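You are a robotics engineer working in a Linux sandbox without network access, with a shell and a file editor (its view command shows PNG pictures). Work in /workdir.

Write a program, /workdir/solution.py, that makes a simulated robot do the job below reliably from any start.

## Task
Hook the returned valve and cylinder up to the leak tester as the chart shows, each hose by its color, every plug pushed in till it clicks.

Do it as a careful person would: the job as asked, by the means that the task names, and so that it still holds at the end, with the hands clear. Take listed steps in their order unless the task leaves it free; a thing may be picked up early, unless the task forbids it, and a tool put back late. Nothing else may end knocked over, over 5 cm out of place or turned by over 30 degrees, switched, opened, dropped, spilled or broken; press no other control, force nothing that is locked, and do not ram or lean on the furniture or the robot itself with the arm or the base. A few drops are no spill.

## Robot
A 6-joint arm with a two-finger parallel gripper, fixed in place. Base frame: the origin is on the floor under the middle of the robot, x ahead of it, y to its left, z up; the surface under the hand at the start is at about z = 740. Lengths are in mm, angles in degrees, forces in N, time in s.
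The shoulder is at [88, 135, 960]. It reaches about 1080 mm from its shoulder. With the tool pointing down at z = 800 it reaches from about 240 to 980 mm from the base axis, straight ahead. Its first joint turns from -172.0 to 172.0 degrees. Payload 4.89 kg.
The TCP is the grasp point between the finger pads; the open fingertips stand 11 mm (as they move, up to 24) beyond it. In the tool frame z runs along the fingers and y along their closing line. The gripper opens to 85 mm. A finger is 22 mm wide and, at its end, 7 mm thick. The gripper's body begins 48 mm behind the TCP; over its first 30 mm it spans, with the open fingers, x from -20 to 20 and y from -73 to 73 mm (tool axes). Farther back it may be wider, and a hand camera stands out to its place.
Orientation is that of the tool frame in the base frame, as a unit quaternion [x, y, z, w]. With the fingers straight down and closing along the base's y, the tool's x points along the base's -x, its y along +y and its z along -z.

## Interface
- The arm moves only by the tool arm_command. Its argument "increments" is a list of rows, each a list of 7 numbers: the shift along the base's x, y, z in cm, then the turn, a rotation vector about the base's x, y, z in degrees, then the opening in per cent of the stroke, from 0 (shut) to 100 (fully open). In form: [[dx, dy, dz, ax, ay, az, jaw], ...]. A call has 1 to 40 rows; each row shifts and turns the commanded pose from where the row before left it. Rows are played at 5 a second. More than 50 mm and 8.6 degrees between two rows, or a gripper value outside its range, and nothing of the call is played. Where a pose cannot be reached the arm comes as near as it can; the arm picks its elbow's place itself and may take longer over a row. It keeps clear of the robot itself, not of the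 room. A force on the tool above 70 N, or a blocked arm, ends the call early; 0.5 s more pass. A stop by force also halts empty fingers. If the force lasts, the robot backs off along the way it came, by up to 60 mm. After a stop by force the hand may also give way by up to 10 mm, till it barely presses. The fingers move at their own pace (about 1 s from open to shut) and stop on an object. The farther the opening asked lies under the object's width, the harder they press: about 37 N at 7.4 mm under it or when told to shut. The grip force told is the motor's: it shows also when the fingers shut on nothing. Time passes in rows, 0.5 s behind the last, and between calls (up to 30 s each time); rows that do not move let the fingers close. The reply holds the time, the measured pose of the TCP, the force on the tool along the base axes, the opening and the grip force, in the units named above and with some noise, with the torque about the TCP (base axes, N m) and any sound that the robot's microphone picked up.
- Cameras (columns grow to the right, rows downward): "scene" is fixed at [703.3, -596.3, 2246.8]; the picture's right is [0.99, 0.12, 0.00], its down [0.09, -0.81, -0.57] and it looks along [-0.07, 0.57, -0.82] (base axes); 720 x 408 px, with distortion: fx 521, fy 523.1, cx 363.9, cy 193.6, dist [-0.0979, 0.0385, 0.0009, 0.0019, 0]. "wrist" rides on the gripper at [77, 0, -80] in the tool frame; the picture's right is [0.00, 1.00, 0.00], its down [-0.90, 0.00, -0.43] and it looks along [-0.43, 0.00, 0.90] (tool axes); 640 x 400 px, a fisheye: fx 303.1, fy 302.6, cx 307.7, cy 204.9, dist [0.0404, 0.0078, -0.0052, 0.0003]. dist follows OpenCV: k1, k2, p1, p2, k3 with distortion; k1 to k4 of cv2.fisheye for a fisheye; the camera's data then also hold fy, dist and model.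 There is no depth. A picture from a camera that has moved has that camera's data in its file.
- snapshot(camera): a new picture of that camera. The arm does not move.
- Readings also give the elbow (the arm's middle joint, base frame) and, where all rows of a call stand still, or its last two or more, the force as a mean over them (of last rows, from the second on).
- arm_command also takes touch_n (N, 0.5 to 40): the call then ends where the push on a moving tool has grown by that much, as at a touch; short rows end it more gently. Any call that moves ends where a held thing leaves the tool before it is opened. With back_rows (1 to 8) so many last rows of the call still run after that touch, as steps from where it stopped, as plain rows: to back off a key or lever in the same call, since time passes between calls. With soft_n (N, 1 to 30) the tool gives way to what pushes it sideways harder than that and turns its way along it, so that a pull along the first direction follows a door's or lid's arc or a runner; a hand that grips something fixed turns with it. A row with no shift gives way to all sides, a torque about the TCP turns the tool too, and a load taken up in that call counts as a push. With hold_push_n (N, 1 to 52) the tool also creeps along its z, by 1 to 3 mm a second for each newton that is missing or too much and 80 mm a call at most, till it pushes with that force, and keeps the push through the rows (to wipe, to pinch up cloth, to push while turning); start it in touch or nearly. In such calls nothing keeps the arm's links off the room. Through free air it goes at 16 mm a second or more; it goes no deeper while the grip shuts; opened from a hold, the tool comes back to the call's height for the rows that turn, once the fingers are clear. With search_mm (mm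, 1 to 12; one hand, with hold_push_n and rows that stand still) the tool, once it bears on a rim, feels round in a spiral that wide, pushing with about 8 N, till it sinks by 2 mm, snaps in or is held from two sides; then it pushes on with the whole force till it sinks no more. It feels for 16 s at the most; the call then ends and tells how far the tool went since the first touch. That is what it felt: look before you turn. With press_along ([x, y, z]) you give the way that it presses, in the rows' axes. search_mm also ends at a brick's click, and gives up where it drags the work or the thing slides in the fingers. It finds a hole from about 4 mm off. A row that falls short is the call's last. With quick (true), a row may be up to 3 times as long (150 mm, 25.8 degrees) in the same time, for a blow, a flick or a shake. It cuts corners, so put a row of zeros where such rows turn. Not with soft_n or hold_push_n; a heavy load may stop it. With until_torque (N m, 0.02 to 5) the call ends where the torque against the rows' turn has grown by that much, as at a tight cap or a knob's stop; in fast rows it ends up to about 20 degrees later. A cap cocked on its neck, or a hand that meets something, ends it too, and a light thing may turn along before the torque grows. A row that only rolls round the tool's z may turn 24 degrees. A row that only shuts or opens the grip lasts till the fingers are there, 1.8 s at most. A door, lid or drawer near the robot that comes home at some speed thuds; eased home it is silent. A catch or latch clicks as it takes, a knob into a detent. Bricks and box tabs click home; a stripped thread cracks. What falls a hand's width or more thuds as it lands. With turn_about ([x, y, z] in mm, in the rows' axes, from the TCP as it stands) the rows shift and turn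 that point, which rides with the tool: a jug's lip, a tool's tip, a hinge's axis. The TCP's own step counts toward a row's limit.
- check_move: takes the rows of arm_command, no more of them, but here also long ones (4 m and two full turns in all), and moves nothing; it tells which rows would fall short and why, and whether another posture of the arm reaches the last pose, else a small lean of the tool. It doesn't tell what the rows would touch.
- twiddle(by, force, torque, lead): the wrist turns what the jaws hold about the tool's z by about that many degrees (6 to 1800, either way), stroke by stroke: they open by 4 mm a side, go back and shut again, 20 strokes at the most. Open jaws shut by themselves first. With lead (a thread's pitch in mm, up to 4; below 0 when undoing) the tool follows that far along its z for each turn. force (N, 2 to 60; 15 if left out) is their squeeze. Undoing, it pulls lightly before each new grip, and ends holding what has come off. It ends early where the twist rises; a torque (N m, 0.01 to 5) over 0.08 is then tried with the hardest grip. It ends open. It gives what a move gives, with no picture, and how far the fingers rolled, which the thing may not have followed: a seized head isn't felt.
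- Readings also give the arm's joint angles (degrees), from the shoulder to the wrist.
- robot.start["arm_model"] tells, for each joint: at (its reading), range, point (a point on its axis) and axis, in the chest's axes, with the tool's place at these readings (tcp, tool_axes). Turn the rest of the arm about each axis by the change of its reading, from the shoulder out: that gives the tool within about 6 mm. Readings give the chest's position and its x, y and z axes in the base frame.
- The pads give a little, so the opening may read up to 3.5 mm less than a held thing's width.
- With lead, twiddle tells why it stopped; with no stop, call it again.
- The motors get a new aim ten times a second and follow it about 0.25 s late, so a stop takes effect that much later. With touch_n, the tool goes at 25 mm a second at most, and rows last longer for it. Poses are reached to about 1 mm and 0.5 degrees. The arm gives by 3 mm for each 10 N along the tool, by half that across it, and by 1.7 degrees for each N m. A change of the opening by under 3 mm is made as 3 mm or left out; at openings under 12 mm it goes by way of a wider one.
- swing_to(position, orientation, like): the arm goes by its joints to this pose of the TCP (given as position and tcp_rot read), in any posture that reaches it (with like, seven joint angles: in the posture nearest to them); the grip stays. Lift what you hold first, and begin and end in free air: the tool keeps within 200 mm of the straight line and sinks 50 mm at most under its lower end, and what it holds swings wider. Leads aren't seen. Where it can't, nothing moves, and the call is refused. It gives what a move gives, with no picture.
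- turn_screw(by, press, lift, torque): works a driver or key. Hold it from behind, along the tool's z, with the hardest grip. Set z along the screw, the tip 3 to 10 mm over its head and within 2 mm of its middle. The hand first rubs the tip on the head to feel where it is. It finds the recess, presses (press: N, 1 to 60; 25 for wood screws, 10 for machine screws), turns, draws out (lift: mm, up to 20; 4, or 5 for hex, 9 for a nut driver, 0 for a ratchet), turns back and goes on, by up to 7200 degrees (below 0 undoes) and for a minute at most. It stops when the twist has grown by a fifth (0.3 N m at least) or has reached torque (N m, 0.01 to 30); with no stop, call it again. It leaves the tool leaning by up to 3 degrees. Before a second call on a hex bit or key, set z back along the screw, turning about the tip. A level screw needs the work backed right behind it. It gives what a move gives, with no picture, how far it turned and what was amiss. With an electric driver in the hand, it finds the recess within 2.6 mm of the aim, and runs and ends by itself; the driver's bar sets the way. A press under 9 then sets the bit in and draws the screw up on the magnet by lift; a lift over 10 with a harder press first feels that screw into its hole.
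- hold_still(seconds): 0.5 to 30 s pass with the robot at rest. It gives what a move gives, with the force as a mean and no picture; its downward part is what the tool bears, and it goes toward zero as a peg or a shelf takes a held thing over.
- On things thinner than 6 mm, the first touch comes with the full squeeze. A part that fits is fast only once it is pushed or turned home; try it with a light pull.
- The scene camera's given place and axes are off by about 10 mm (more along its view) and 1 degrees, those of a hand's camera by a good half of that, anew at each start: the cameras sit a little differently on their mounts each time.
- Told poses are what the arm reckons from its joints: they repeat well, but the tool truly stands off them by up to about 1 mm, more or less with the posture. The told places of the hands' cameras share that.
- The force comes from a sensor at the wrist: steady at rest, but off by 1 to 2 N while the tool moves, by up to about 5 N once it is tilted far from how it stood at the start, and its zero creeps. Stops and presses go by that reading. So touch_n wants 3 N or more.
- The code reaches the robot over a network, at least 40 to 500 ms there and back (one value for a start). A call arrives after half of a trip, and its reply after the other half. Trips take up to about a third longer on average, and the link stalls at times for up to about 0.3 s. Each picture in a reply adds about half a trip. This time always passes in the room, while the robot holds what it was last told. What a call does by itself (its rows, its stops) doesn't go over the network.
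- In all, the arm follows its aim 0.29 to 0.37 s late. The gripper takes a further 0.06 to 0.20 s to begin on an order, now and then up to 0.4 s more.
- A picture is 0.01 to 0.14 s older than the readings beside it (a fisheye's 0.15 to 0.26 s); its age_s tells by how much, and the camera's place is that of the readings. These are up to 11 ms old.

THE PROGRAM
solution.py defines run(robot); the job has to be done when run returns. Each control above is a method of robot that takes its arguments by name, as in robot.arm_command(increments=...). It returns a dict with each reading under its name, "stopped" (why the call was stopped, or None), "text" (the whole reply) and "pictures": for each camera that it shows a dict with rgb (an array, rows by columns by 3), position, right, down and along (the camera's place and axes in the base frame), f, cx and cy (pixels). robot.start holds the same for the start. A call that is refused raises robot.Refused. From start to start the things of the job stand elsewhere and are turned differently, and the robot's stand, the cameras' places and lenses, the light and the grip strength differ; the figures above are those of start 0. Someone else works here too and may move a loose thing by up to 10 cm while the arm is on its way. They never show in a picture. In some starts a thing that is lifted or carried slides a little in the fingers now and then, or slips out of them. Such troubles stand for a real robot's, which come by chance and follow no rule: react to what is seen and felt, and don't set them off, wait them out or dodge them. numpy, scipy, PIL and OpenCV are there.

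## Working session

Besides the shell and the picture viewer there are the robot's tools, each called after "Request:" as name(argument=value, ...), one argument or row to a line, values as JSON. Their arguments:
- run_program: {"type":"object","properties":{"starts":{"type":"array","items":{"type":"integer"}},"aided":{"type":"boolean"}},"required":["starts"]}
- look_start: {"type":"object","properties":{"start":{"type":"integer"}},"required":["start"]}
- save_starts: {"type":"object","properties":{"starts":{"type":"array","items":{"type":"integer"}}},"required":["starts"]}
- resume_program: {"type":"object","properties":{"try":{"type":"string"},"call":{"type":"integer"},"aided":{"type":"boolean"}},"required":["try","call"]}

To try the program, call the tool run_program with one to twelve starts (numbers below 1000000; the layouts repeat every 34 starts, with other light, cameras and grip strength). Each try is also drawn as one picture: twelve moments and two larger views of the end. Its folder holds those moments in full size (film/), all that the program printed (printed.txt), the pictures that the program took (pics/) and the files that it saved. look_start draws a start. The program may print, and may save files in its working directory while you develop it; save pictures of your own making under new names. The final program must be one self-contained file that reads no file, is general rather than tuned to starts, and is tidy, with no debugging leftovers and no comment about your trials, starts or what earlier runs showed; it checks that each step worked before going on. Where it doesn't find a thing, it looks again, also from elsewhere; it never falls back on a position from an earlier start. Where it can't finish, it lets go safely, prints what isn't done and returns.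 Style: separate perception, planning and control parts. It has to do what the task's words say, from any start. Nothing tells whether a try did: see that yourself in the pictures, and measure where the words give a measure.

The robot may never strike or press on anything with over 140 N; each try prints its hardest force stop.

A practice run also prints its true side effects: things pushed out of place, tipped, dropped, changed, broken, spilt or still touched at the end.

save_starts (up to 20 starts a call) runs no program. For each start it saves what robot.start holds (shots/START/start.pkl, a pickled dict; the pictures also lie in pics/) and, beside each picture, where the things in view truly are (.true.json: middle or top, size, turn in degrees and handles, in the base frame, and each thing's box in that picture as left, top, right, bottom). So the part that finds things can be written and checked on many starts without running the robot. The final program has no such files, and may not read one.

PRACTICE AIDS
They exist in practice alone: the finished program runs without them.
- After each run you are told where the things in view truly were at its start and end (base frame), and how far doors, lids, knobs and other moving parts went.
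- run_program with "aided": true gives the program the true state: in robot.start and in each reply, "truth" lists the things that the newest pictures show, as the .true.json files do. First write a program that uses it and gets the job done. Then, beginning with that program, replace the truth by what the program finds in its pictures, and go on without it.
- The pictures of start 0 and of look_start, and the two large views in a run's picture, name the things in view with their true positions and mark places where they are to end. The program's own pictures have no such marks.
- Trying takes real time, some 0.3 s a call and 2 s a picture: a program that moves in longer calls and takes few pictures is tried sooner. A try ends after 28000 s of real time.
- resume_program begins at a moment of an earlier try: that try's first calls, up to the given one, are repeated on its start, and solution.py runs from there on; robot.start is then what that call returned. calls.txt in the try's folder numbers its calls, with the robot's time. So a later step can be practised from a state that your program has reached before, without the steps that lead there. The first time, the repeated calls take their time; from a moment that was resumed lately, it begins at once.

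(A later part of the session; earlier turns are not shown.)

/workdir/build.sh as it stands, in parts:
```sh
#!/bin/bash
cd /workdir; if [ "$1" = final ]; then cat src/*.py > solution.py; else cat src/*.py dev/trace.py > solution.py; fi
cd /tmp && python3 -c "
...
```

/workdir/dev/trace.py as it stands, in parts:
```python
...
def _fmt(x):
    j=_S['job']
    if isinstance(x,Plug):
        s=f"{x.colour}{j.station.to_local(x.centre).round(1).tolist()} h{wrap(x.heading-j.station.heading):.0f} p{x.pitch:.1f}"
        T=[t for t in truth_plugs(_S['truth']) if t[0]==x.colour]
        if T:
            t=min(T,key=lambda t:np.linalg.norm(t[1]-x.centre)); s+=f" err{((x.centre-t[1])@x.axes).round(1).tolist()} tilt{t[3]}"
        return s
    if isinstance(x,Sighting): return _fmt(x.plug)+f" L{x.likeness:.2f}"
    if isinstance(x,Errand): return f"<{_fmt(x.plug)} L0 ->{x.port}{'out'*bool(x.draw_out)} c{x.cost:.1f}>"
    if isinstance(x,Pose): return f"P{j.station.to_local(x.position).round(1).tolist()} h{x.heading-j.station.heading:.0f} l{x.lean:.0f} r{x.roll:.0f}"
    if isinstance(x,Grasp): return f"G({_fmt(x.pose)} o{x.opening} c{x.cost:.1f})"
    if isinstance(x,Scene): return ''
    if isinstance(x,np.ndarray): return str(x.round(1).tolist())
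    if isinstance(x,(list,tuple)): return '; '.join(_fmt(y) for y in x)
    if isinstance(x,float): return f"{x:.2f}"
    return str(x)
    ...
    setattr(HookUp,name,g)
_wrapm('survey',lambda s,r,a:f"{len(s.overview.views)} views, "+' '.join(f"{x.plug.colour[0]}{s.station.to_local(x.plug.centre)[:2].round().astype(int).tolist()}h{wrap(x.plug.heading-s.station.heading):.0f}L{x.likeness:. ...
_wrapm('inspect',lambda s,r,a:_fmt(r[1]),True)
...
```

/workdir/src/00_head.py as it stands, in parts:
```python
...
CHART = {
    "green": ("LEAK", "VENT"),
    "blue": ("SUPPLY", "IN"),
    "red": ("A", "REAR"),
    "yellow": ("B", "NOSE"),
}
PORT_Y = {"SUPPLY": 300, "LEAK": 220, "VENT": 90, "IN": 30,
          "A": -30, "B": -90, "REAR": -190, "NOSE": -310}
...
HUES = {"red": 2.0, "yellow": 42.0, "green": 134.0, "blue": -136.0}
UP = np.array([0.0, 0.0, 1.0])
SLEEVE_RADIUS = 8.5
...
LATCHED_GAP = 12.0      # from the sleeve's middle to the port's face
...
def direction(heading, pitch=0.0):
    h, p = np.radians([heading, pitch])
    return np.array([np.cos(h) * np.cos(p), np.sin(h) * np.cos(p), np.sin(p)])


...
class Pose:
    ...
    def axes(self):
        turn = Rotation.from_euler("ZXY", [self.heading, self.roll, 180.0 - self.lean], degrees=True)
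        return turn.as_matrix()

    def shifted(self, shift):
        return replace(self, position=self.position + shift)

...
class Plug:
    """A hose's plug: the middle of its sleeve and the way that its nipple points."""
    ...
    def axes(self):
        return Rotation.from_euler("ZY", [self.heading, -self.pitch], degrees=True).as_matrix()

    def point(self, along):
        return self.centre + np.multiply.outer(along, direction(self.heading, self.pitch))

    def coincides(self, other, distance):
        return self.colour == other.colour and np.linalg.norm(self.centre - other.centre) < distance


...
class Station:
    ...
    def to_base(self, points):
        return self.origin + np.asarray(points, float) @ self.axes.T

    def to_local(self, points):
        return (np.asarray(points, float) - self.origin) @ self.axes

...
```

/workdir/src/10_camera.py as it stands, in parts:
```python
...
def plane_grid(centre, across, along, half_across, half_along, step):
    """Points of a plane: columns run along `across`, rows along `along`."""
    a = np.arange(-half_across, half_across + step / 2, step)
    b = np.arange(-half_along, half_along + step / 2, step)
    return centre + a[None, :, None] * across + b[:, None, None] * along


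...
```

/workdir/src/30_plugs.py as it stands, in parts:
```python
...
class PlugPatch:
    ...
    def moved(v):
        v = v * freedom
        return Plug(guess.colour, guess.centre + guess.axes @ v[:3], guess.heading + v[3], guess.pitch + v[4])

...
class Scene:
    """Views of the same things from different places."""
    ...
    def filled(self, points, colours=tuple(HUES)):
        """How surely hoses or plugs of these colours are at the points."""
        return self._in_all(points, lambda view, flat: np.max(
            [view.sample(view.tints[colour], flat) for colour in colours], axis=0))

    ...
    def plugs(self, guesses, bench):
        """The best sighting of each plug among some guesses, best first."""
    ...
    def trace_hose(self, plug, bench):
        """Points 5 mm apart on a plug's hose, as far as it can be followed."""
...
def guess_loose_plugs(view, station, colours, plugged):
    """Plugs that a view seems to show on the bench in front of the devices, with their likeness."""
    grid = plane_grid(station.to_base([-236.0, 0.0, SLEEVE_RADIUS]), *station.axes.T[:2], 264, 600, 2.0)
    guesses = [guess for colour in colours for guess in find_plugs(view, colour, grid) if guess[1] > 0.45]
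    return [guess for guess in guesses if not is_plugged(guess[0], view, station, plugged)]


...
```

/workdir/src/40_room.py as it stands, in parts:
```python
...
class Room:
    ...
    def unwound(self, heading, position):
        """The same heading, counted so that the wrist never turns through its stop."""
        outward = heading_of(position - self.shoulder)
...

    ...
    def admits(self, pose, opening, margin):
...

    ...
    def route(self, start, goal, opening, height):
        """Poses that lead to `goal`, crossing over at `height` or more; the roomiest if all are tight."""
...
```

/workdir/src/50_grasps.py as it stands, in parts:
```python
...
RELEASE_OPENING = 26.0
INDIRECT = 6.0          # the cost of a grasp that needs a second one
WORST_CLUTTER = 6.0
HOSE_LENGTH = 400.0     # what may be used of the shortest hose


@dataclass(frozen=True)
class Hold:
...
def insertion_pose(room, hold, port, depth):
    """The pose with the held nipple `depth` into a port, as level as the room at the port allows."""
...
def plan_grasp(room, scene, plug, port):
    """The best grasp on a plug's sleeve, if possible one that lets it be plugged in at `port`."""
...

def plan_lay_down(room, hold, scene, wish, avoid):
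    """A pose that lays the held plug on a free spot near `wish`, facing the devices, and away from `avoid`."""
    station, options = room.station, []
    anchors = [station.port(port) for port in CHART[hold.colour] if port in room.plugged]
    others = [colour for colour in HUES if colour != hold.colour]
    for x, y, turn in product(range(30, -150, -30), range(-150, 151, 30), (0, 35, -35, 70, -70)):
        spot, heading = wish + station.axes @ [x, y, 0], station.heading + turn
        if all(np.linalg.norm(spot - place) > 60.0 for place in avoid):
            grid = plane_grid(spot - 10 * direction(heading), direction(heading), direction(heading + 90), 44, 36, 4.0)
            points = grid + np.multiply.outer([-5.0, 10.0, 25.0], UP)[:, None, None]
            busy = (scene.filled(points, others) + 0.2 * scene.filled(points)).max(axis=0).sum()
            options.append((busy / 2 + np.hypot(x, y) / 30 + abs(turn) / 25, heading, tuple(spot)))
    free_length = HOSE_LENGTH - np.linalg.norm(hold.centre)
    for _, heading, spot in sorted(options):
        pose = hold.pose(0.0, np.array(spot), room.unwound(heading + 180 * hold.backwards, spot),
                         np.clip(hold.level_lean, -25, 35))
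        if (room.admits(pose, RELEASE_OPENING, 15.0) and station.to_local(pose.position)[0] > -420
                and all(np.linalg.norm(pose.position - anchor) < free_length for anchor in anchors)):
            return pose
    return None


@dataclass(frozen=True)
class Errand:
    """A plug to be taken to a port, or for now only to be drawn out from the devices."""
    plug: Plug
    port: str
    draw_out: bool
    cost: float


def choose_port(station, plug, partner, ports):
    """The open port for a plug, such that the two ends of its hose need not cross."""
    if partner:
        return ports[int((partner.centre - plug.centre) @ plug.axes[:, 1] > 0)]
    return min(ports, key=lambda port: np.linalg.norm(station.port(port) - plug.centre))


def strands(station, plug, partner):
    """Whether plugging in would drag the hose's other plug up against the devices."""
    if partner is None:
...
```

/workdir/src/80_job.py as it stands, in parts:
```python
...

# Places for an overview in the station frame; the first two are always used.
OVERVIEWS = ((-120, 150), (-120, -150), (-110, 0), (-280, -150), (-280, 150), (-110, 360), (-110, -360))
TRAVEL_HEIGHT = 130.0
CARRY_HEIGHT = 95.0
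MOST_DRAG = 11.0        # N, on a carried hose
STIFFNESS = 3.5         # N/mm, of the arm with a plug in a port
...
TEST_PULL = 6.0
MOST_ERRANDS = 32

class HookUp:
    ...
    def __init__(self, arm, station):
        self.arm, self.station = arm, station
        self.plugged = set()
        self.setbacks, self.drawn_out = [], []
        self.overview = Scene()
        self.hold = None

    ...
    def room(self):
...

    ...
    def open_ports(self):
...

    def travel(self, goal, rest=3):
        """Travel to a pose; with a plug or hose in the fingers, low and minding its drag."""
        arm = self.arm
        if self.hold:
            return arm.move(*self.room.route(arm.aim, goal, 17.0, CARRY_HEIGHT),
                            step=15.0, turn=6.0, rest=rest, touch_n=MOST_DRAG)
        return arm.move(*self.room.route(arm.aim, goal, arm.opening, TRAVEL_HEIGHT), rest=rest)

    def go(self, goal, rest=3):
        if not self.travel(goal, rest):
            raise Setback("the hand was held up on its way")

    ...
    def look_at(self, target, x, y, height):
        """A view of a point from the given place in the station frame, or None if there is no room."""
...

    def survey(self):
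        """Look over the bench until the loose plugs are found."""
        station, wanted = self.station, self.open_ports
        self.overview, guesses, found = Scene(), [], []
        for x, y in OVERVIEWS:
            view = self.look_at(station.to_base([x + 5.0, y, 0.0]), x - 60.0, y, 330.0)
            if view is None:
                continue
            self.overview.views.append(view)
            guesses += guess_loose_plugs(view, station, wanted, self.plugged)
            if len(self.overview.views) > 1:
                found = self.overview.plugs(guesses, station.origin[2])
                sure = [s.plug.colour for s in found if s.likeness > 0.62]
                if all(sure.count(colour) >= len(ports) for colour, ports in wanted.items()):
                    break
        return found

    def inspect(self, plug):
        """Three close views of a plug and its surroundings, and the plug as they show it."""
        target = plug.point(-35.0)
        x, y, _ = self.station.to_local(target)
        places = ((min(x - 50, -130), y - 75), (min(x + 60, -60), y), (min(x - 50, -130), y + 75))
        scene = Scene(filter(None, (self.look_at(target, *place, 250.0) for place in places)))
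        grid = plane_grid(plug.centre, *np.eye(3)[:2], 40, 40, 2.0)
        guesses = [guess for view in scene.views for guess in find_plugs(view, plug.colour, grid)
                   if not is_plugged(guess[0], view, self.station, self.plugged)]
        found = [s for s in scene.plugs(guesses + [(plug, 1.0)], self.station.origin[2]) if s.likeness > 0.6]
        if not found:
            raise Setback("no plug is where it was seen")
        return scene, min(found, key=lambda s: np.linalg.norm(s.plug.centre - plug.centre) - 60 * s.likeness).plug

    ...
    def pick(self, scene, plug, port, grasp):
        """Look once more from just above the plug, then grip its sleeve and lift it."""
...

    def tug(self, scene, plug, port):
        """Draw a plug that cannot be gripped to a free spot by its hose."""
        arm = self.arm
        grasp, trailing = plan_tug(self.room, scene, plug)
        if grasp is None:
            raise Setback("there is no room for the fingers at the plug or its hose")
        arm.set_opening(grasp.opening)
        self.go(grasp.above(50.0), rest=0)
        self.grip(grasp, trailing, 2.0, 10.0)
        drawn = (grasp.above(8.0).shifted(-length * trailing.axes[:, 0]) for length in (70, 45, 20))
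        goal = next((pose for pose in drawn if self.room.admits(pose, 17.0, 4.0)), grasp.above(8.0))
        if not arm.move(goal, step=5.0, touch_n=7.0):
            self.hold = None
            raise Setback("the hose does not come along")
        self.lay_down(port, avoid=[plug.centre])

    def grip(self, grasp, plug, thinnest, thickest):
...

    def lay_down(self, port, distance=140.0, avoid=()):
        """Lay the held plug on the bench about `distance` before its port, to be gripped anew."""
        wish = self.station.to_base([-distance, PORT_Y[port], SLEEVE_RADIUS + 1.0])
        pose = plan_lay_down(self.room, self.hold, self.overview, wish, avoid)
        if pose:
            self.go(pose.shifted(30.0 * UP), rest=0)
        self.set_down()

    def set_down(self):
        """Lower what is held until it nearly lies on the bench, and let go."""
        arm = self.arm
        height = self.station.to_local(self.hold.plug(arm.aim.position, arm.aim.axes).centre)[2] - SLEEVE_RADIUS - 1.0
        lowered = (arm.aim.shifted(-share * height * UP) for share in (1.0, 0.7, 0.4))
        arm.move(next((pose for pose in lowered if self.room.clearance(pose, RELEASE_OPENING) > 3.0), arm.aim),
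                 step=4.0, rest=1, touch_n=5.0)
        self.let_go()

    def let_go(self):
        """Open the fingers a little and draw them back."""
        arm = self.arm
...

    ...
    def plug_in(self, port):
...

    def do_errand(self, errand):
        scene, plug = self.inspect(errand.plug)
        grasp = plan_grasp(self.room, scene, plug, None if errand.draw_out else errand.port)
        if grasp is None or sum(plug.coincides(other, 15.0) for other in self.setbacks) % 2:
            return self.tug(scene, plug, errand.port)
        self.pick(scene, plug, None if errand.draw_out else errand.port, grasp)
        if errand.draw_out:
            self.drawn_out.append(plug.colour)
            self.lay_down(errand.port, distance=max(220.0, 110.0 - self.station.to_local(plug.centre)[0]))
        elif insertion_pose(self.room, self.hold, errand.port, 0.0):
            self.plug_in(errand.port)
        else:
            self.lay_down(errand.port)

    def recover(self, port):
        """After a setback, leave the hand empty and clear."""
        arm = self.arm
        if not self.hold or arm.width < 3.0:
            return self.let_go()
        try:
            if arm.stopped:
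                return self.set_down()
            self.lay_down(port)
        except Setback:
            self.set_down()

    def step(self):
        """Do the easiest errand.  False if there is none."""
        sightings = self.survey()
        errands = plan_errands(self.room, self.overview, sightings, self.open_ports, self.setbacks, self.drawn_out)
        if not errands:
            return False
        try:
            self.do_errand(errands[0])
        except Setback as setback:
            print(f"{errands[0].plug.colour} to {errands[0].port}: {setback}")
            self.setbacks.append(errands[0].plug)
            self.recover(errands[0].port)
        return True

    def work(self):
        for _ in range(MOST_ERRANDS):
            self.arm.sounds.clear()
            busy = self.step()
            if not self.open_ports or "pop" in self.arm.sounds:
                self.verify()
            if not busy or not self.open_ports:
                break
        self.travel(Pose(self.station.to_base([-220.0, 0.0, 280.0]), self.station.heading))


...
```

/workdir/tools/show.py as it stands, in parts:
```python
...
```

View /workdir/v/a.png

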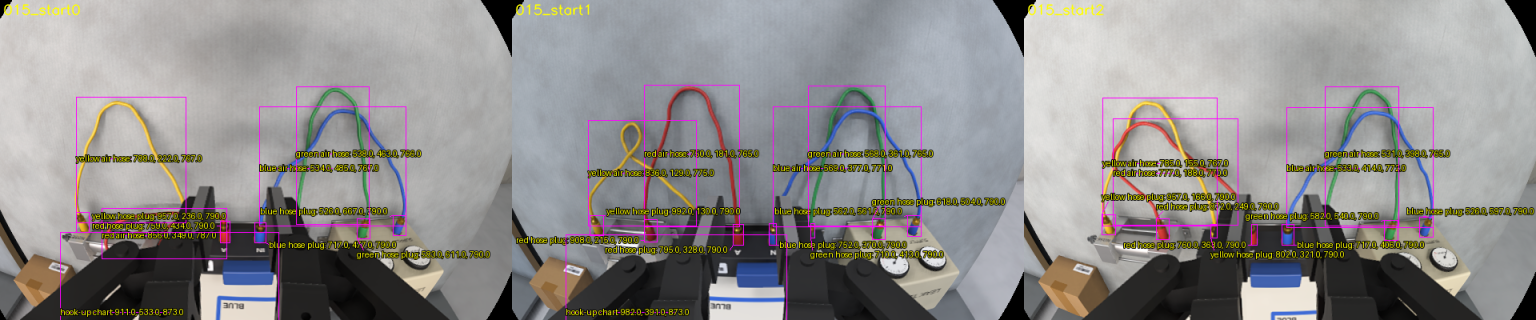

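```bash
cd /workdir && sed -n '/^\[110/,/^\[216/p' runs/015_start0/log.txt | cut -c1-260; python3 tools/show.py 015_start0:108-112,138-141,168-171,214-216
```

```text
[110 t218]     adv 0.1:1 2.5:1 3.3:4 4.1:6 6.8:4 7.8:8 8.7:12 9.3:16 9.9:20 SNAP 13.9:14 14.0:1 13.9:-3(-0,-4) 14.0:-7(0,-5) 13.9:1 finger x -2.5
[110 t218]    survey => 2 views, y[-172, -105]h122L0.88 y[-216, -133]h123L0.87 r[-86, -111]h118L0.85 r[-39, -88]h119L0.75 b[-191, 190]h-74L0.73 b[-231, 175]h-72L0.71
[110 t218] do_errand <red[-86.2, -111.3, 9.9] h118 p6.0 err[0.1, -0.7, 1.5] tilt93 L0 ->Aout c28.6>
[114 t224]    inspect => red[-86.3, -111.5, 8.8] h117 p-0.5 err[-0.3, -0.5, 0.4] tilt93
[117 t231] grip G(P[-83.3, -118.4, 27.0] h118 l15 r0 o34.0 c6.0); red[-86.8, -111.8, 8.5] h118 p0.0 err[-0.2, 0.0, 0.1] tilt93; 15.00; 19.50
[124 t245] lay_down A
[125 t255]     call: stopped in row 24: the force on the tool changed b None [8.0, 0.9, 0.7]
[125 t255]   !! lay_down the hand was held up on its way
[125 t255]   !! do_errand the hand was held up on its way
[125 t255] recover A
[140 t290]    survey => 6 views, y[-216, -133]h122L0.89 r[-118, -108]h16L0.89 y[-162, -104]h121L0.83 b[-231, 174]h-74L0.70 b[-190, 189]h-74L0.69
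[140 t290] do_errand <red[-118.0, -108.5, 10.7] h16 p-11.4 err[-0.0, 0.3, 0.3] tilt76 L0 ->Aout c24.7>
[144 t300]    inspect => red[-118.1, -108.6, 10.6] h16 p-12.7 err[-0.1, 0.2, 0.2] tilt76
[147 t305] grip G(P[-120.6, -109.2, 27.5] h16 l0 r0 o34.0 c6.0); red[-118.2, -108.5, 10.3] h16 p-14.6 err[-0.1, 0.3, -0.1] tilt76; 15.00; 19.50
[154 t319] lay_down A
[155 t328]     call: stopped in row 13: the force on the tool changed b None [7.3, 1.2, -0.3]
[155 t328]   !! lay_down the hand was held up on its way
[155 t328]   !! do_errand the hand was held up on its way
[155 t328] recover A
[156 t332]     call: stopped in row 16: the force on the tool changed b None [7.5, 1.2, 1.6]
[170 t363]    survey => 6 views, y[-110, -97]h102L0.89 y[-216, -134]h123L0.89 r[-86, -73]h-3L0.89 b[-231, 174]h-74L0.70 b[-190, 189]h-74L0.69
[170 t363] do_errand <red[-85.9, -72.9, 9.8] h-3 p-6.9 err[0.2, -0.2, 0.4] tilt82 L0 ->A c22.0>
[174 t374]    inspect => red[-85.7, -72.9, 9.6] h-3 p-6.2 err[0.4, -0.2, 0.3] tilt82
[177 t379] grip G(P[-95.2, -68.9, 28.6] h-3 l20 r0 o28.0 c3.2); red[-85.9, -72.5, 9.4] h-3 p-9.7 err[0.2, 0.2, 0.1] tilt82; 15.00; 19.50
[186 t398]    check_hold => red[-76.7, -29.4, 50.4] h-0 p5.6 err[-1.1, 0.2, 1.2] tilt96 hold[-1.4, 0.5, 20.3] lean24.7 w16.8 gf37.1 L0.92
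[216 t458]     adv 1.1:-0 2.2:3 3.2:6 5.6:6 6.7:6 7.9:10 8.2:13 8.7:17 SNAP 12.8:12 12.8:1 12.7:-7(-2,-3) 12.7:-0 finger x -1.9
```

View /workdir/v/a.png

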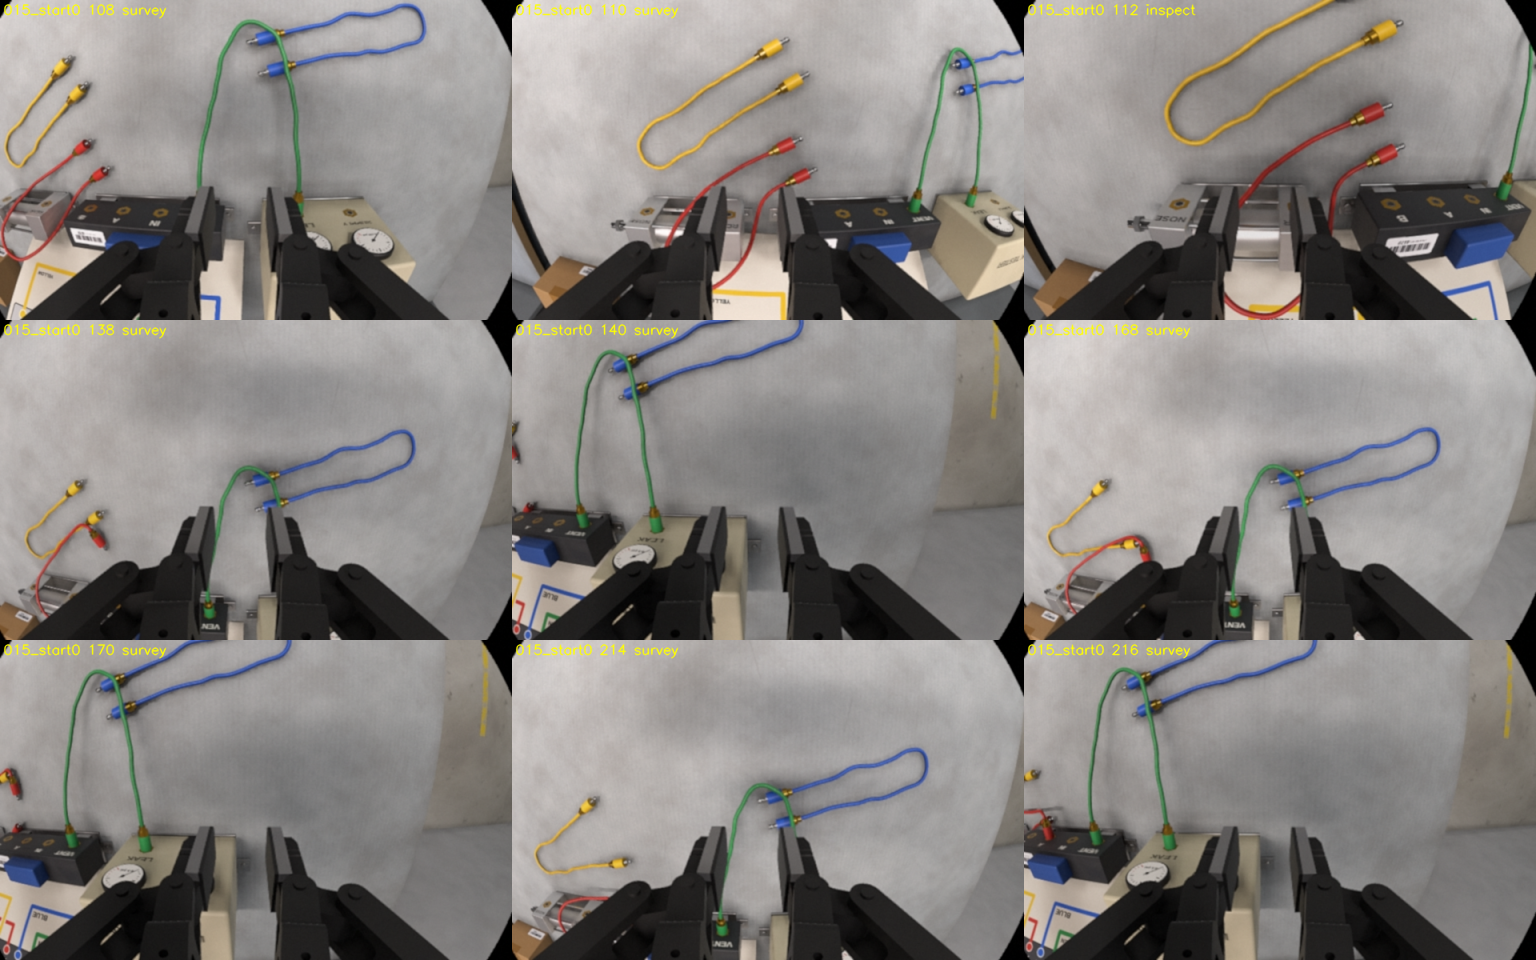

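```bash
cd /workdir && cat tools/truth.py | head -40; ls shots/0 shots/0/pics; python3 - <<'E'
import json,glob
for s in range(34):
    T=json.load(open(glob.glob(f'/workdir/shots/{s}/pics/*scene.true.json')[0]))
    if s==0: print(str(T)[:900])
E
```

```text
def truth_plugs(T):
    out=[]
    for t in T or []:
        if 'plug' in t['name']:
            c=t['name'].split()[0];p=np.array(t['centre'])
            H=[np.array(h['corners']) for h in T if h['name']==c+' air hose']
            hd=np.nan
            if H:
                dd=abs(np.linalg.norm(H[0]-p,axis=1)-23)
                if dd.min()<3: hd=heading_of(p-H[0][np.argmin(dd)])
            out.append((c,p,hd,t['tilt']))
    return out
def overlay(view,plug,k=4,half=45):
    m=np.round(view.project(plug.centre)).astype(int)
    im=cv2.copyMakeBorder(view.picture['rgb'][...,::-1],200,200,200,200,0)
    m=np.clip(m,-100,700)
    im=cv2.resize(im[m[1]+200-half:m[1]+200+half,m[0]+200-half:m[0]+200+half],None,fx=k,fy=k,interpolation=cv2.INTER_CUBIC)
    rim=RIM@plug.axes.T
    for b,f,r,_ in PLUG_PARTS:
        pts=view.project(plug.point(np.array([b,f]))[:,None]+r*rim).reshape(-1,2)
        h=cv2.convexHull(((pts-m+half+.5)*k).astype(np.float32)).astype(np.int32)
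        cv2.polylines(im,[h],True,(255,0,255),1,cv2.LINE_AA)
    return im
def logged(pattern,tag=None):
    import glob,pickle
    for d in sorted(glob.glob('/workdir/runs/'+pattern)):
        try: L=pickle.load(open(d+'/log.pkl','rb'))
        except Exception: continue
        st=Station(*L['st'])
        for p in L['pics']:
            if tag is None or p['tag']==tag:
                pic=dict(p['picture']);pic['rgb']=cv2.imdecode(pic['rgb'],1)
                v=View(pic,p['position'],p['axes']);v.finger_row=v.project(p['tcp']+p['R']@[11,0,24])[1]
                yield d.split('/')[-1],st,p,v
def held_truth(p):
    G=p['tcp']+22*p['R'][:,2]
    T=truth_plugs(p['truth'])
    return min(T,key=lambda t:np.linalg.norm(t[1]-G)) if T else None
shots/0:
pics
start.pkl

shots/0/pics:
000_scene.json
000_scene.png
000_scene.true.json
000_wrist.json
000_wrist.png
000_wrist.true.json
{'time_s': 0.0, 'things': [{'name': 'blue air hose', 'centre': [446.0, 559.0, 744.0], 'corners': [[442.0, 656.0, 743.0], [399.0, 650.0, 743.0], [450.0, 438.0, 748.0], [500.0, 450.0, 748.0]], 'top_z': 748.0, 'box': [319, 131, 337, 143]}, {'name': 'blue hose plug', 'centre': [455.0, 415.0, 748.0], 'size': [17.0, 17.0, 50.0], 'yaw': 30.0, 'tilt': 90, 'foot_top_z': [740.0, 757.0]}, {'name': 'blue hose plug', 'centre': [506.0, 428.0, 748.0], 'size': [17.0, 17.0, 50.0], 'yaw': 171.0, 'tilt': 90, 'foot_top_z': [740.0, 757.0]}, {'name': 'green air hose', 'centre': [596.0, 493.0, 744.0], 'corners': [[550.0, 577.0, 743.0], [519.0, 560.0, 743.0], [653.0, 386.0, 748.0], [692.0, 419.0, 748.0]], 'top_z': 748.0, 'box': [350, 152, 394, 197]}, {'name': 'green hose plug', 'centre': [667.0, 368.0, 748.0], 'size': [17.0, 17.0, 50.0], 'yaw': -176.0, 'tilt': 90, 'foot_top_z': [740.0, 757.0], 'box': [382, 196,
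```

```bash
cd /workdir && python3 - <<'E'
import json,glob,numpy as np
for s in range(34):
    T=json.load(open(glob.glob(f'/workdir/shots/{s}/pics/*scene.true.json')[0]))['things']
    o=[f"{t['name'].split()[0]} top{t['top_z']:.0f}" for t in T if 'air hose' in t['name'] and t['top_z']>752]
    p=[f"{t['name'].split()[0]}plug z{t['centre'][2]:.0f}" for t in T if 'plug' in t['name'] and t['centre'][2]>750]
    print(s,o,p)
E
```

```text
0 ['red top873'] []
1 [] []
2 [] []
3 [] []
4 [] []
5 [] []
6 [] []
7 [] []
8 [] []
9 [] []
10 [] []
11 [] []
12 [] []
13 ['green top754'] []
14 [] []
15 [] []
16 ['red top756'] []
17 [] []
18 [] []
19 ['red top760'] []
20 [] []
21 [] []
22 [] []
23 [] []
24 [] []
25 [] []
26 [] []
27 [] []
28 [] []
29 [] []
30 [] []
31 [] []
32 [] []
33 [] []
```

```bash
cd /workdir && python3 tools/show.py 015_start0:128-136,159-163,206-210; sed -n '/^\[392/,/^\[425/p' runs/015_start0/log.txt | cut -c1-260;  sed -n '/^\[210/,/^\[234/p' runs/015_start2/log.txt | cut -c1-260
```

```text
[392 t824]     adv 1.1:1 2.2:2 3.2:5 4.1:8 4.4:9 6.8:5 7.4:8 8.2:12 8.7:16 9.5:20 SNAP 13.5:14 13.7:2 13.6:-3(0,-3) 13.6:-8(1,-4) 13.6:1 finger x -2.9
[392 t824]    survey => 6 views, b[-234, 191]h-71L0.63
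[392 t824] do_errand <blue[-234.3, 191.2, 9.0] h-71 p7.5 err[-0.2, -0.2, 0.7] tilt90 L0 ->IN c8.8>
[398 t833]    inspect => blue[-234.2, 191.2, 8.4] h-70 p0.7 err[-0.2, -0.1, 0.0] tilt90
[401 t839] grip G(P[-238.7, 203.8, 27.3] h-70 l30 r0 o34.0 c6.0); blue[-234.2, 191.2, 8.5] h-70 p0.0 err[-0.2, -0.1, 0.1] tilt90; 15.00; 19.50
[409 t864]    check_hold => blue[-73.6, 28.5, 52.6] h0 p-0.0 err[-9.4, 0.1, 3.2] tilt90 hold[-3.9, -0.7, 20.8] lean29.9 w16.4 gf37.1 L0.63
[410 t868]     call: stopped in row 9: the force on the tool changed by None [-1.0, -2.1, 0.6]
[410 t868]   !! do_errand the hand was held up before IN
[410 t868] recover IN
[411 t870]     call: stopped in row 2: the force on the tool changed by None [-1.0, -1.0, 0.3]
[425 t894]    survey => 6 views, b[-57, 33]h-45L0.80
[210 t428]     adv 0.5:0 2.0:1 3.5:5 4.3:8 4.3:8 6.8:4 7.8:9 8.1:11 8.7:15 9.4:19(0,3) SNAP 13.7:13 13.7:1(-1,-3) 13.7:-7(-1,-3) 13.7:0 finger x -2.9
[210 t428]    survey => 5 views, y[-192, -106]h71L0.90 b[-207, 31]h-77L0.83 b[-258, 19]h-77L0.82 y[-241, -89]h68L0.62
[210 t428] do_errand <yellow[-191.6, -105.7, 8.6] h71 p0.3 err[-0.2, 0.5, -0.2] tilt90 L0 ->NOSE c30.9>
[216 t440]    inspect => yellow[-191.4, -105.1, 8.8] h71 p-0.1 err[0.4, 0.4, 0.0] tilt90
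[219 t446] grip G(P[-196.0, -117.7, 27.3] h71 l30 r0 o34.0 c0.0); yellow[-191.6, -105.1, 8.5] h71 p0.0 err[0.3, 0.7, -0.3] tilt90; 15.00; 19.50
[227 t470]     call: stopped in row 16: the force on the tool changed b None [-2.2, 4.3, -0.9]
[227 t470]   !! do_errand the hand was held up on its way
[227 t470] recover NOSE
[228 t475]     call: stopped in row 18: the force on the tool changed b None [-0.6, 1.0, 2.2]
[234 t487]    survey => 2 views, y[-135, -149]h49L0.87 y[-231, -84]h68L0.85 b[-257, 19]h-75L0.80 b[-207, 31]h-76L0.79
```

View /workdir/v/a.png

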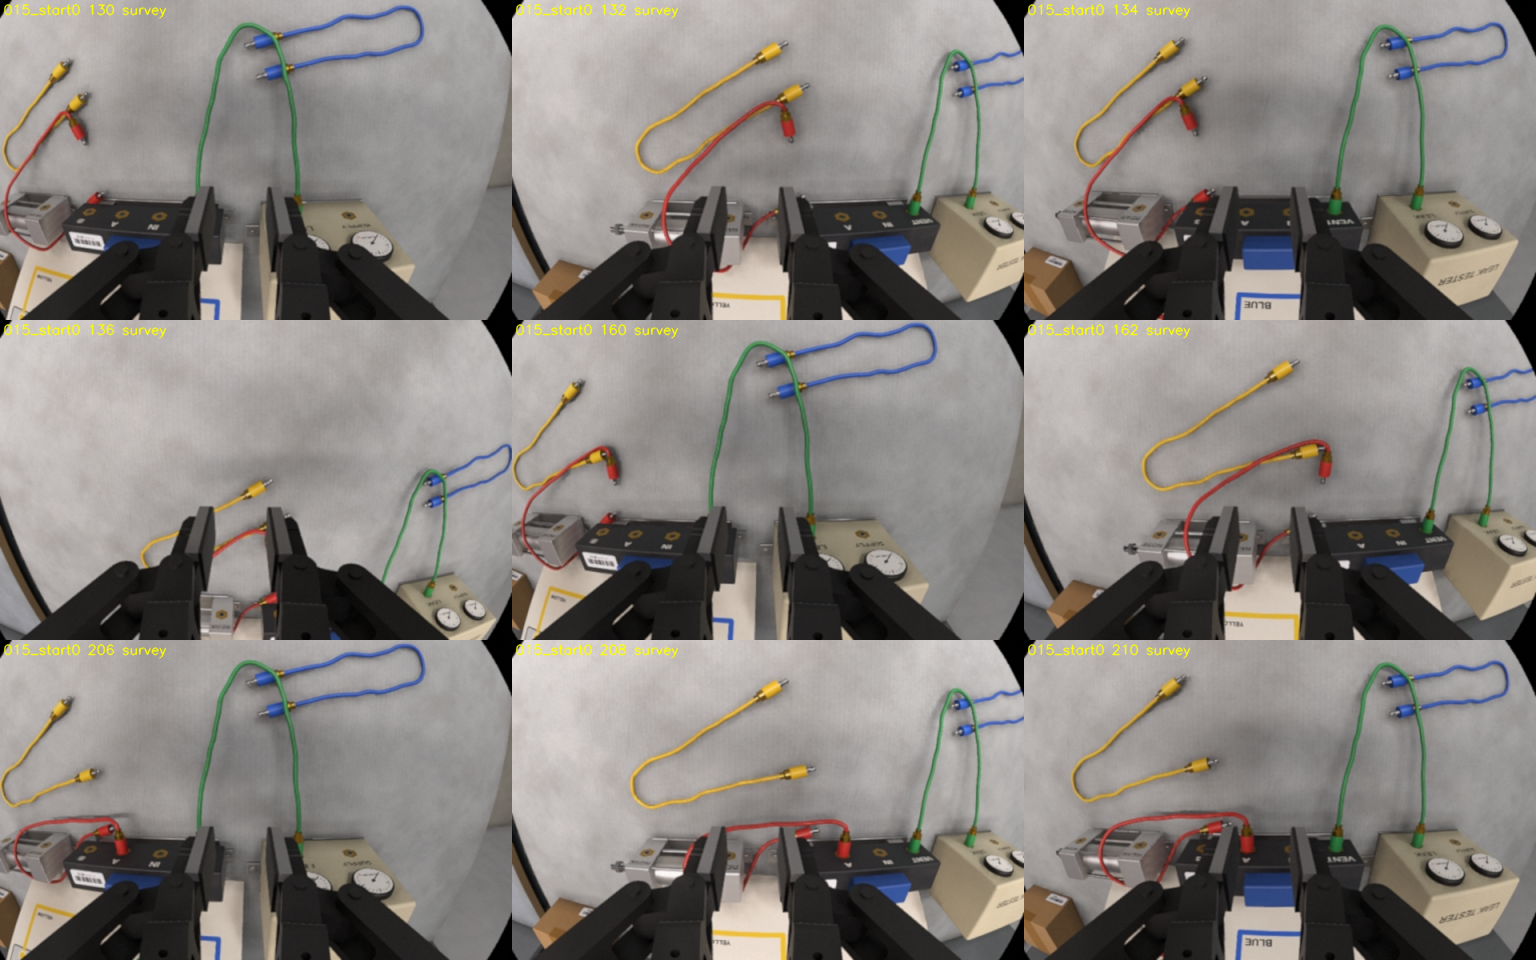

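```bash
cd /workdir && python3 tools/show.py 015_start0:394,398,401,409 015_start2:214,219,232,234,246
```

```text
(no output)
```

View /workdir/v/a.png

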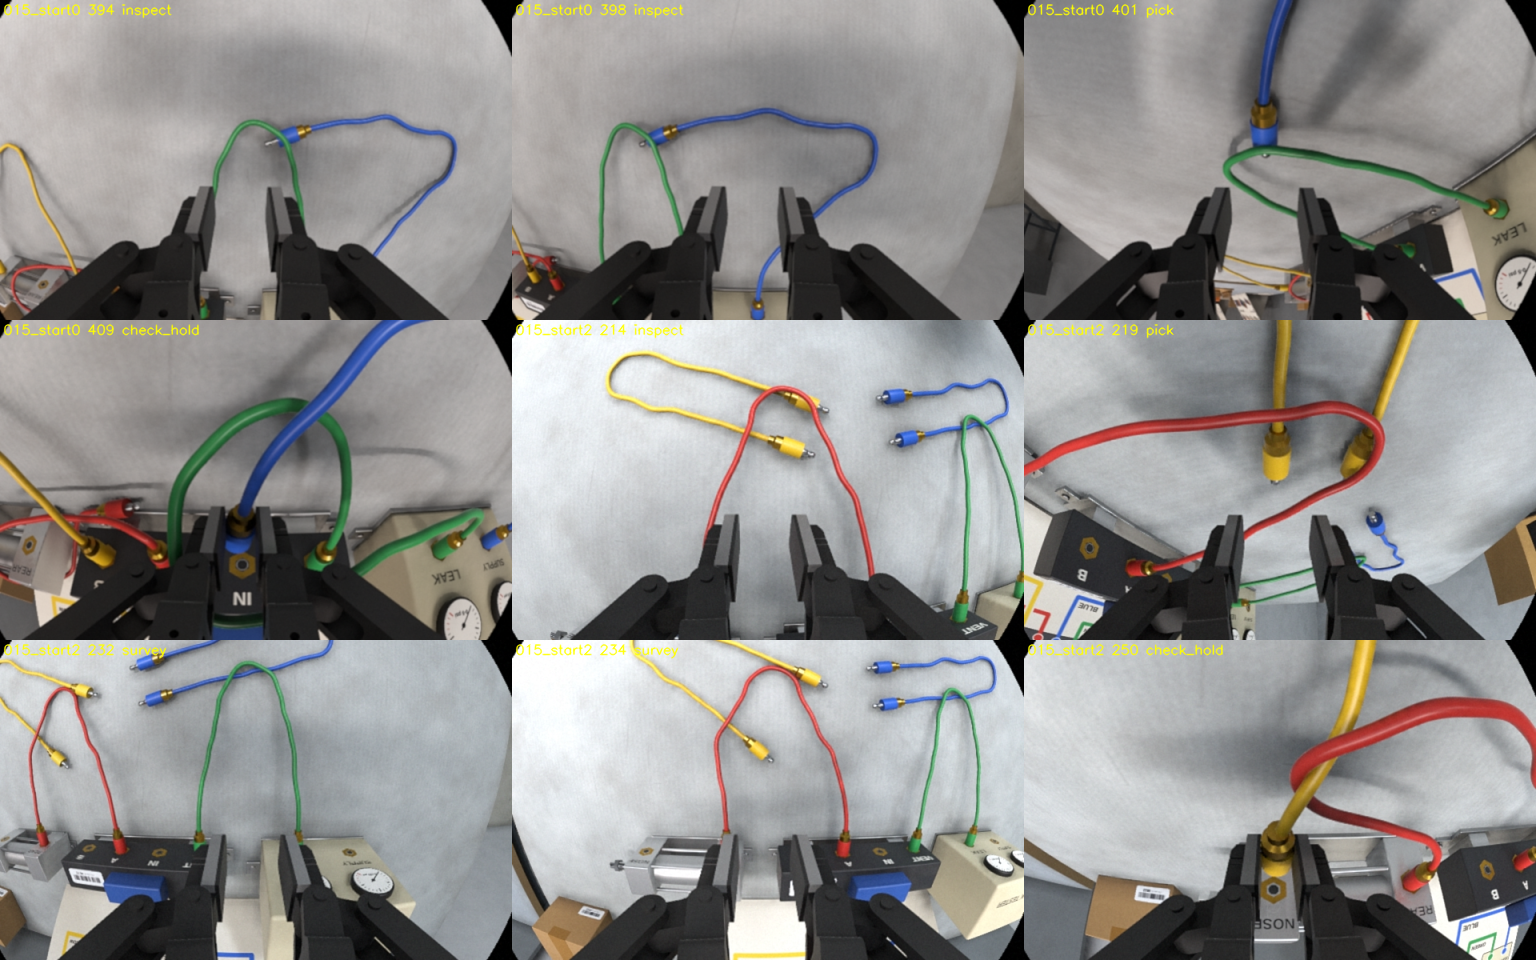

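```bash
cd /workdir && python3 - <<'E'
p='src/50_grasps.py';s=open(p).read()
a=s.index('def plan_lay_down');s=s[:a]+'''def plan_lay_down(room, hold, scene, wish, avoid):
    """A pose that lays the held plug on a free spot, about as `wish` lies, and away from `avoid`."""
    station, options = room.station, []
    anchors = [station.port(port) for port in CHART[hold.colour] if port in room.plugged]
    others = [colour for colour in HUES if colour != hold.colour]
    for x, y, turn in product(range(0, -150, -25), range(-150, 151, 30), (0, 35, -35, 70, -70)):
        spot, heading = wish.centre + station.axes @ [x, y, 0], wish.heading + turn
        if all(np.linalg.norm(spot - place) > 50.0 for place in avoid):
            grid = plane_grid(spot - 10 * direction(heading), direction(heading), direction(heading + 90), 44, 36, 4.0)
            points = grid + np.multiply.outer([-5.0, 10.0, 25.0], UP)[:, None, None]
            busy = (scene.filled(points, others) + 0.2 * scene.filled(points)).max(axis=0).sum()
            options.append((busy / 2 + np.hypot(x, y) / 30 + abs(turn) / 25, heading, tuple(spot)))
    free_length = HOSE_LENGTH - np.linalg.norm(hold.centre)
    for _, heading, spot in sorted(options):
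        pose = hold.pose(0.0, np.array(spot), room.unwound(heading + 180 * hold.backwards, spot),
                         np.clip(hold.level_lean, -25, 35))
        if (room.admits(pose, RELEASE_OPENING, 15.0) and station.to_local(pose.position)[0] > -420
                and all(np.linalg.norm(pose.position - anchor) < free_length for anchor in anchors)):
            return pose
    return None


def lying(station, colour, x, y, heading=None):
    """A plug on the bench at a place in the station frame; by default it faces the devices."""
    centre = station.to_base([x, y, SLEEVE_RADIUS + 1.0])
    return Plug(colour, centre, station.heading if heading is None else heading)


@dataclass(frozen=True)
class Errand:
    """A plug to be taken to its port or, for now, only to a `spot` on the bench."""
    plug: Plug
    port: str
    cost: float
    spot: Plug | None = None
    over_devices: bool = False


def choose_port(station, plug, partner, ports):
    """The open port for a plug, such that the two ends of its hose need not cross."""
    if partner:
        return ports[int((partner.centre - plug.centre) @ plug.axes[:, 1] > 0)]
    return min(ports, key=lambda port: np.linalg.norm(station.port(port) - plug.centre))


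def strands(station, plug, partner):
    """Whether plugging in would drag the hose's other plug up against the devices."""
    if partner is None:
        return station.to_local(plug.centre)[0] > -160
    own, other = (station.to_local(p.centre)[0] for p in (plug, partner))
    share = np.interp(other - own, [-40, 20], [0.15, 0.5])
    return other + share * (-LATCHED_GAP - own) > -65


def under_arch(station, plug, colour):
    """Whether a plug would lie under or close to the hose of this colour once that is connected."""
    left, right = (PORT_Y[port] for port in CHART[colour])
    x, y, _ = station.to_local(plug.point(np.array([0.0, -30.0]))).T
    return bool(np.any(np.hypot(x / ARCH_REACH, (y - (left + right) / 2) / ((left - right) / 2 + 55.0)) < 1))


def errands_of_hose(room, scene, sightings, ports, loose, may_shift):
    """What could be done with the plugs of one hose.  `loose` are the colours of hoses that may lie on it."""
    station, errands = room.station, []
    hoses = [scene.trace_hose(s.plug, station.origin[2]) for s in sightings]
    draped = any((station.to_local(hose)[:, 0] > -3.0).any() for hose in hoses[:len(ports)])
    nearest = max(station.to_local(s.plug.centre)[0] for s in sightings[:len(ports)])
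    for sighting, hose in zip(sightings, hoses):
        plug, spot = sighting.plug, None
        x = station.to_local(plug.centre)[0]
        partner = next((s.plug for s in sightings if s is not sighting and len(ports) == 2), None)
        port = choose_port(station, plug, partner, ports)
        grasp = plan_grasp(room, scene, plug, port)
        cost = (grasp.cost if grasp else 3 * INDIRECT) + 60 * max(0.7 - sighting.likeness, 0)
        if len(ports) == 2:
            cost += 25 - nearest / 10 - x / 60
            if may_shift and (draped or strands(station, plug, partner)):
                spot, cost = lying(station, plug.colour, min(-200.0, x - 100.0), PORT_Y[port]), cost + 4
        if loose and len(hose):
            cost += min(5 * scene.filled(hose + 3 * UP, loose).sum(), 10)
        errands.append(Errand(plug, port, cost, spot, draped and spot is not None))
    return errands


def make_way(station, errands, colour):
    """The errand that draws another hose back from where the hose of this colour will arch, if any."""
    def x(errand):
        return station.to_local(errand.plug.centre)[0]

    blocker = max((e for e in errands if x(e) < -140 and under_arch(station, e.plug, colour)), key=x, default=None)
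    if blocker is None:
        return None
    shift = max(x(blocker) + ARCH_REACH + 10.0, 60.0)
    first = min((e for e in errands if e.plug.colour == blocker.plug.colour and x(e) > -ARCH_REACH - 25.0), key=x)
    y = station.to_local(first.plug.centre)[1]
    return replace(first, spot=lying(station, first.plug.colour, x(first) - shift, y, first.plug.heading))


def next_errand(room, scene, sightings, open_ports, setbacks, shifted):
    """What to do next, or None.  `setbacks` are plugs whose errands failed; `shifted` names a hose's
    colour for each time that it was only moved."""
    errands = []
    for colour, ports in open_ports.items():
        own = [s for s in sightings if s.plug.colour == colour][:len(ports) + 1]
        loose = [other for other in open_ports if other != colour and len(open_ports[other]) == 2]
        if own:
            errands += errands_of_hose(room, scene, own, ports, loose, shifted.count(colour) < MOST_SHIFTS)

    def failures(errand):
        return sum(errand.plug.coincides(other, 15.0) for other in setbacks)

    best = min(errands, key=lambda errand: errand.cost + 10 * failures(errand), default=None)
    if best is None:
        return None
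    movable = [e for e in errands if e.plug.colour != best.plug.colour and not failures(e)
               and len(open_ports[e.plug.colour]) == 2 and shifted.count(e.plug.colour) < MOST_SHIFTS]
    return make_way(room.station, movable, best.plug.colour) or best


'''
s=s.replace('''HOSE_LENGTH = 400.0     # what may be used of the shortest hose
''','''HOSE_LENGTH = 400.0     # what may be used of the shortest hose
ARCH_REACH = 285.0      # how far out a connected hose is in the fingers' way
MOST_SHIFTS = 3
''')
open(p,'w').write(s)

p='src/80_job.py';s=open(p).read()
s=s.replace('''# Places for an overview in the station frame; the first two are always used.
OVERVIEWS = ((-120, 150), (-120, -150), (-110, 0), (-280, -150), (-280, 150), (-110, 360), (-110, -360))
TRAVEL_HEIGHT = 130.0
CARRY_HEIGHT = 95.0
''','''# Places of the camera for an overview, in the station frame; the first two are always used.
OVERVIEWS = ((-215, 150), (-215, -150), (-350, -130), (-350, 130), (-190, 0), (-190, 380), (-190, -380))
OVERVIEW_HEIGHT = 400.0
TRAVEL_HEIGHT = 130.0
CARRY_HEIGHT = 95.0
LIFT_HEIGHT = 340.0     # takes a hose off the devices
''')
s=s.replace("self.setbacks, self.drawn_out = [], []","self.setbacks, self.shifted = [], []")
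s=s.replace("        self.overview = Scene()\n        self.hold","        self.overview, self.sightings = Scene(), []\n        self.hold")
s=s.replace('''    def travel(self, goal, rest=3):''','''    def travel(self, goal, rest=3, height=CARRY_HEIGHT):''')
s=s.replace('''self.room.route(arm.aim, goal, 17.0, CARRY_HEIGHT),''','''self.room.route(arm.aim, goal, 17.0, height),''')
s=s.replace('''    def go(self, goal, rest=3):
        if not self.travel(goal, rest):''','''    def go(self, goal, **options):
        if not self.travel(goal, **options):''')
a=s.index('    def survey(self)');b=s.index('    def inspect(')
s=s[:a]+'''    def survey(self):
        """Look over the bench until the loose plugs are found, or the other end of a hose that is begun."""
        station, wanted = self.station, self.open_ports
        self.overview, self.sightings, guesses = Scene(), [], []
        for x, y in OVERVIEWS:
            view = self.look_at(station.to_base([x + 105.0, y, 0.0]), x, y, OVERVIEW_HEIGHT)
            if view is None:
                continue
            self.overview.views.append(view)
            guesses += guess_loose_plugs(view, station, wanted, self.plugged)
            if len(self.overview.views) > 1:
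                self.sightings = self.overview.plugs(guesses, station.origin[2])
                sure = [s.plug.colour for s in self.sightings if s.likeness > 0.62]
                found = [colour for colour, ports in wanted.items() if sure.count(colour) >= len(ports)]
                if len(found) == len(wanted) or any(len(wanted[colour]) == 1 for colour in found):
                    return

'''+s[b:]
s=s.replace('''    def tug(self, scene, plug, port):
        """Draw a plug that cannot be gripped to a free spot by its hose."""''','''    def tug(self, scene, plug):
        """Take a plug that cannot be gripped by its hose, and draw it free."""''')
s=s.replace('''        self.lay_down(port, avoid=[plug.centre])
''','')
a=s.index('    def lay_down(');b=s.index('    def set_down(')
s=s[:a]+'''    def lay_down(self, errand):
        """Lay the held plug on the bench, at the errand's spot or before its port, to be gripped anew."""
        wish = errand.spot or lying(self.station, errand.plug.colour, -120.0, PORT_Y[errand.port])
        pose = plan_lay_down(self.room, self.hold, self.overview, wish, [s.plug.centre for s in self.sightings])
        if pose:
            self.go(pose.shifted(30.0 * UP), rest=0, height=LIFT_HEIGHT if errand.over_devices else CARRY_HEIGHT)
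        self.set_down()

'''+s[b:]
a=s.index('    def do_errand(');b=s.index('    def work(')
s=s[:a]+'''    def do_errand(self, errand):
        scene, plug = self.inspect(errand.plug)
        port = None if errand.spot else errand.port
        grasp = plan_grasp(self.room, scene, plug, port)
        if errand.spot:
            self.shifted.append(plug.colour)
        if grasp is None or sum(plug.coincides(other, 15.0) for other in self.setbacks) % 2:
            self.tug(scene, plug)
        else:
            self.pick(scene, plug, port, grasp)
            if port and insertion_pose(self.room, self.hold, port, 0.0):
                return self.plug_in(port)
        self.lay_down(errand)

    def recover(self, errand):
        """After a setback, leave the hand empty and clear."""
        arm = self.arm
        if not self.hold or arm.width < 3.0:
            return self.let_go()
        try:
            if arm.stopped:
                return self.set_down()
            self.lay_down(errand)
        except Setback:
            self.set_down()

    def step(self):
        """Do the next errand.  False if there is none."""
        self.survey()
        errand = next_errand(self.room, self.overview, self.sightings, self.open_ports, self.setbacks, self.shifted)
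        if errand is None:
            return False
        try:
            self.do_errand(errand)
        except Setback as setback:
            print(f"{errand.plug.colour} to {errand.port}: {setback}")
            self.setbacks.append(errand.plug)
            self.recover(errand)
        return True

'''+s[b:]
s=s.replace("MOST_ERRANDS = 32","MOST_ERRANDS = 40")
open(p,'w').write(s)

p='dev/trace.py';s=open(p).read()
s=s.replace("{'out'*bool(x.draw_out)}","{'out'*bool(x.spot)}{'HIGH'*bool(x.over_devices)}")
s=s.replace("L{x.likeness:.2f}\" for x in r),True)","L{x.likeness:.2f}\" for x in s.sightings),True)")
open(p,'w').write(s)
E
cat tools/held_set.py; grep cpu runs/015*/log.txt
```

```text
def held_set(pattern='01[3-9]*'):
    out=[]
    for d,st,p,v in logged(pattern,'check_hold'):
        t=held_truth(p)
        if t is None: continue
        c,pos,hd,tilt=t;P=Pose.of(p['tcp'],p['R'],0)
        if abs(P.lean-30)>0.8 and st.to_local(p['tcp'])[0]<-90: pass
        out.append(dict(d=d,n=p['n'],v=v,c=c,pos=pos,tilt=tilt,tcp=p['tcp'],R=p['R'],P=P,dz=st.origin[2]-740))
    S=pickle.load(open('shots/2/start.pkl','rb'));R0=Rotation.from_quat(S['tcp_rot']).as_matrix();p0=S['pictures']['wrist']
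    seat=CameraSeat((p0['position']-np.array(S['position']))@R0,R0.T@View.told_axes(p0),[-3.1,0.8,5.1,0,0.3,-0.2])
    for f in sorted(glob.glob('runs/008_start2/r*_snap_wrist.pkl'))[8:]:
        L=pickle.load(open(f,'rb'));R=np.array(L['tcp_R']);tcp=np.array(L['tcp_p'])
        c,pos,hd,tilt=min(truth_plugs(L['truth']),key=lambda t:np.linalg.norm(t[1]-tcp))
        out.append(dict(d='008',n=f[-19:-15],v=seat.view(L['pictures']['wrist'],tcp),c=c,pos=pos,tilt=tilt,tcp=tcp,R=R,P=Pose.of(tcp,R,0),dz=-.9))
    return out
def evaluate(H,fit,verbose=False):
    E=[]
    for h in H:
        P=h['P'];lean=30 if P.lean>20 else 14
        g=Plug(h['c'],h['tcp']+(21.7 if lean==30 else 19)*h['R'][:,2]+2.5*direction(P.heading,P.lean-lean),P.heading,P.lean-lean)
        q=fit(h['v'],g);T=Plug(h['c'],h['pos']+[0,0,h['dz']],P.heading,h['tilt']-90)
        e=(q.point(25.)-T.point(25.))@T.axes;E.append([*e,q.pitch-T.pitch])
        if verbose and (abs(e[2])>1.5 or abs(E[-1][3])>3): print(h['d'],h['n'],h['c'],np.round(E[-1],1),'true moved',((T.centre-g.centre)@g.axes).round(1),round(T.pitch-g.pitch))
    E=np.array(E);print('tip err mean',E.mean(0).round(2),'sd',E.std(0).round(2),'max',abs(E).max(0).round(1),'n>1.5:',(abs(E[:,2])>1.5).sum(),'of',len(E))
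runs/015_start0/log.txt:[475 t991] cpu 78
runs/015_start1/log.txt:[443 t929] cpu 64
runs/015_start2/log.txt:[404 t847] cpu 44
```

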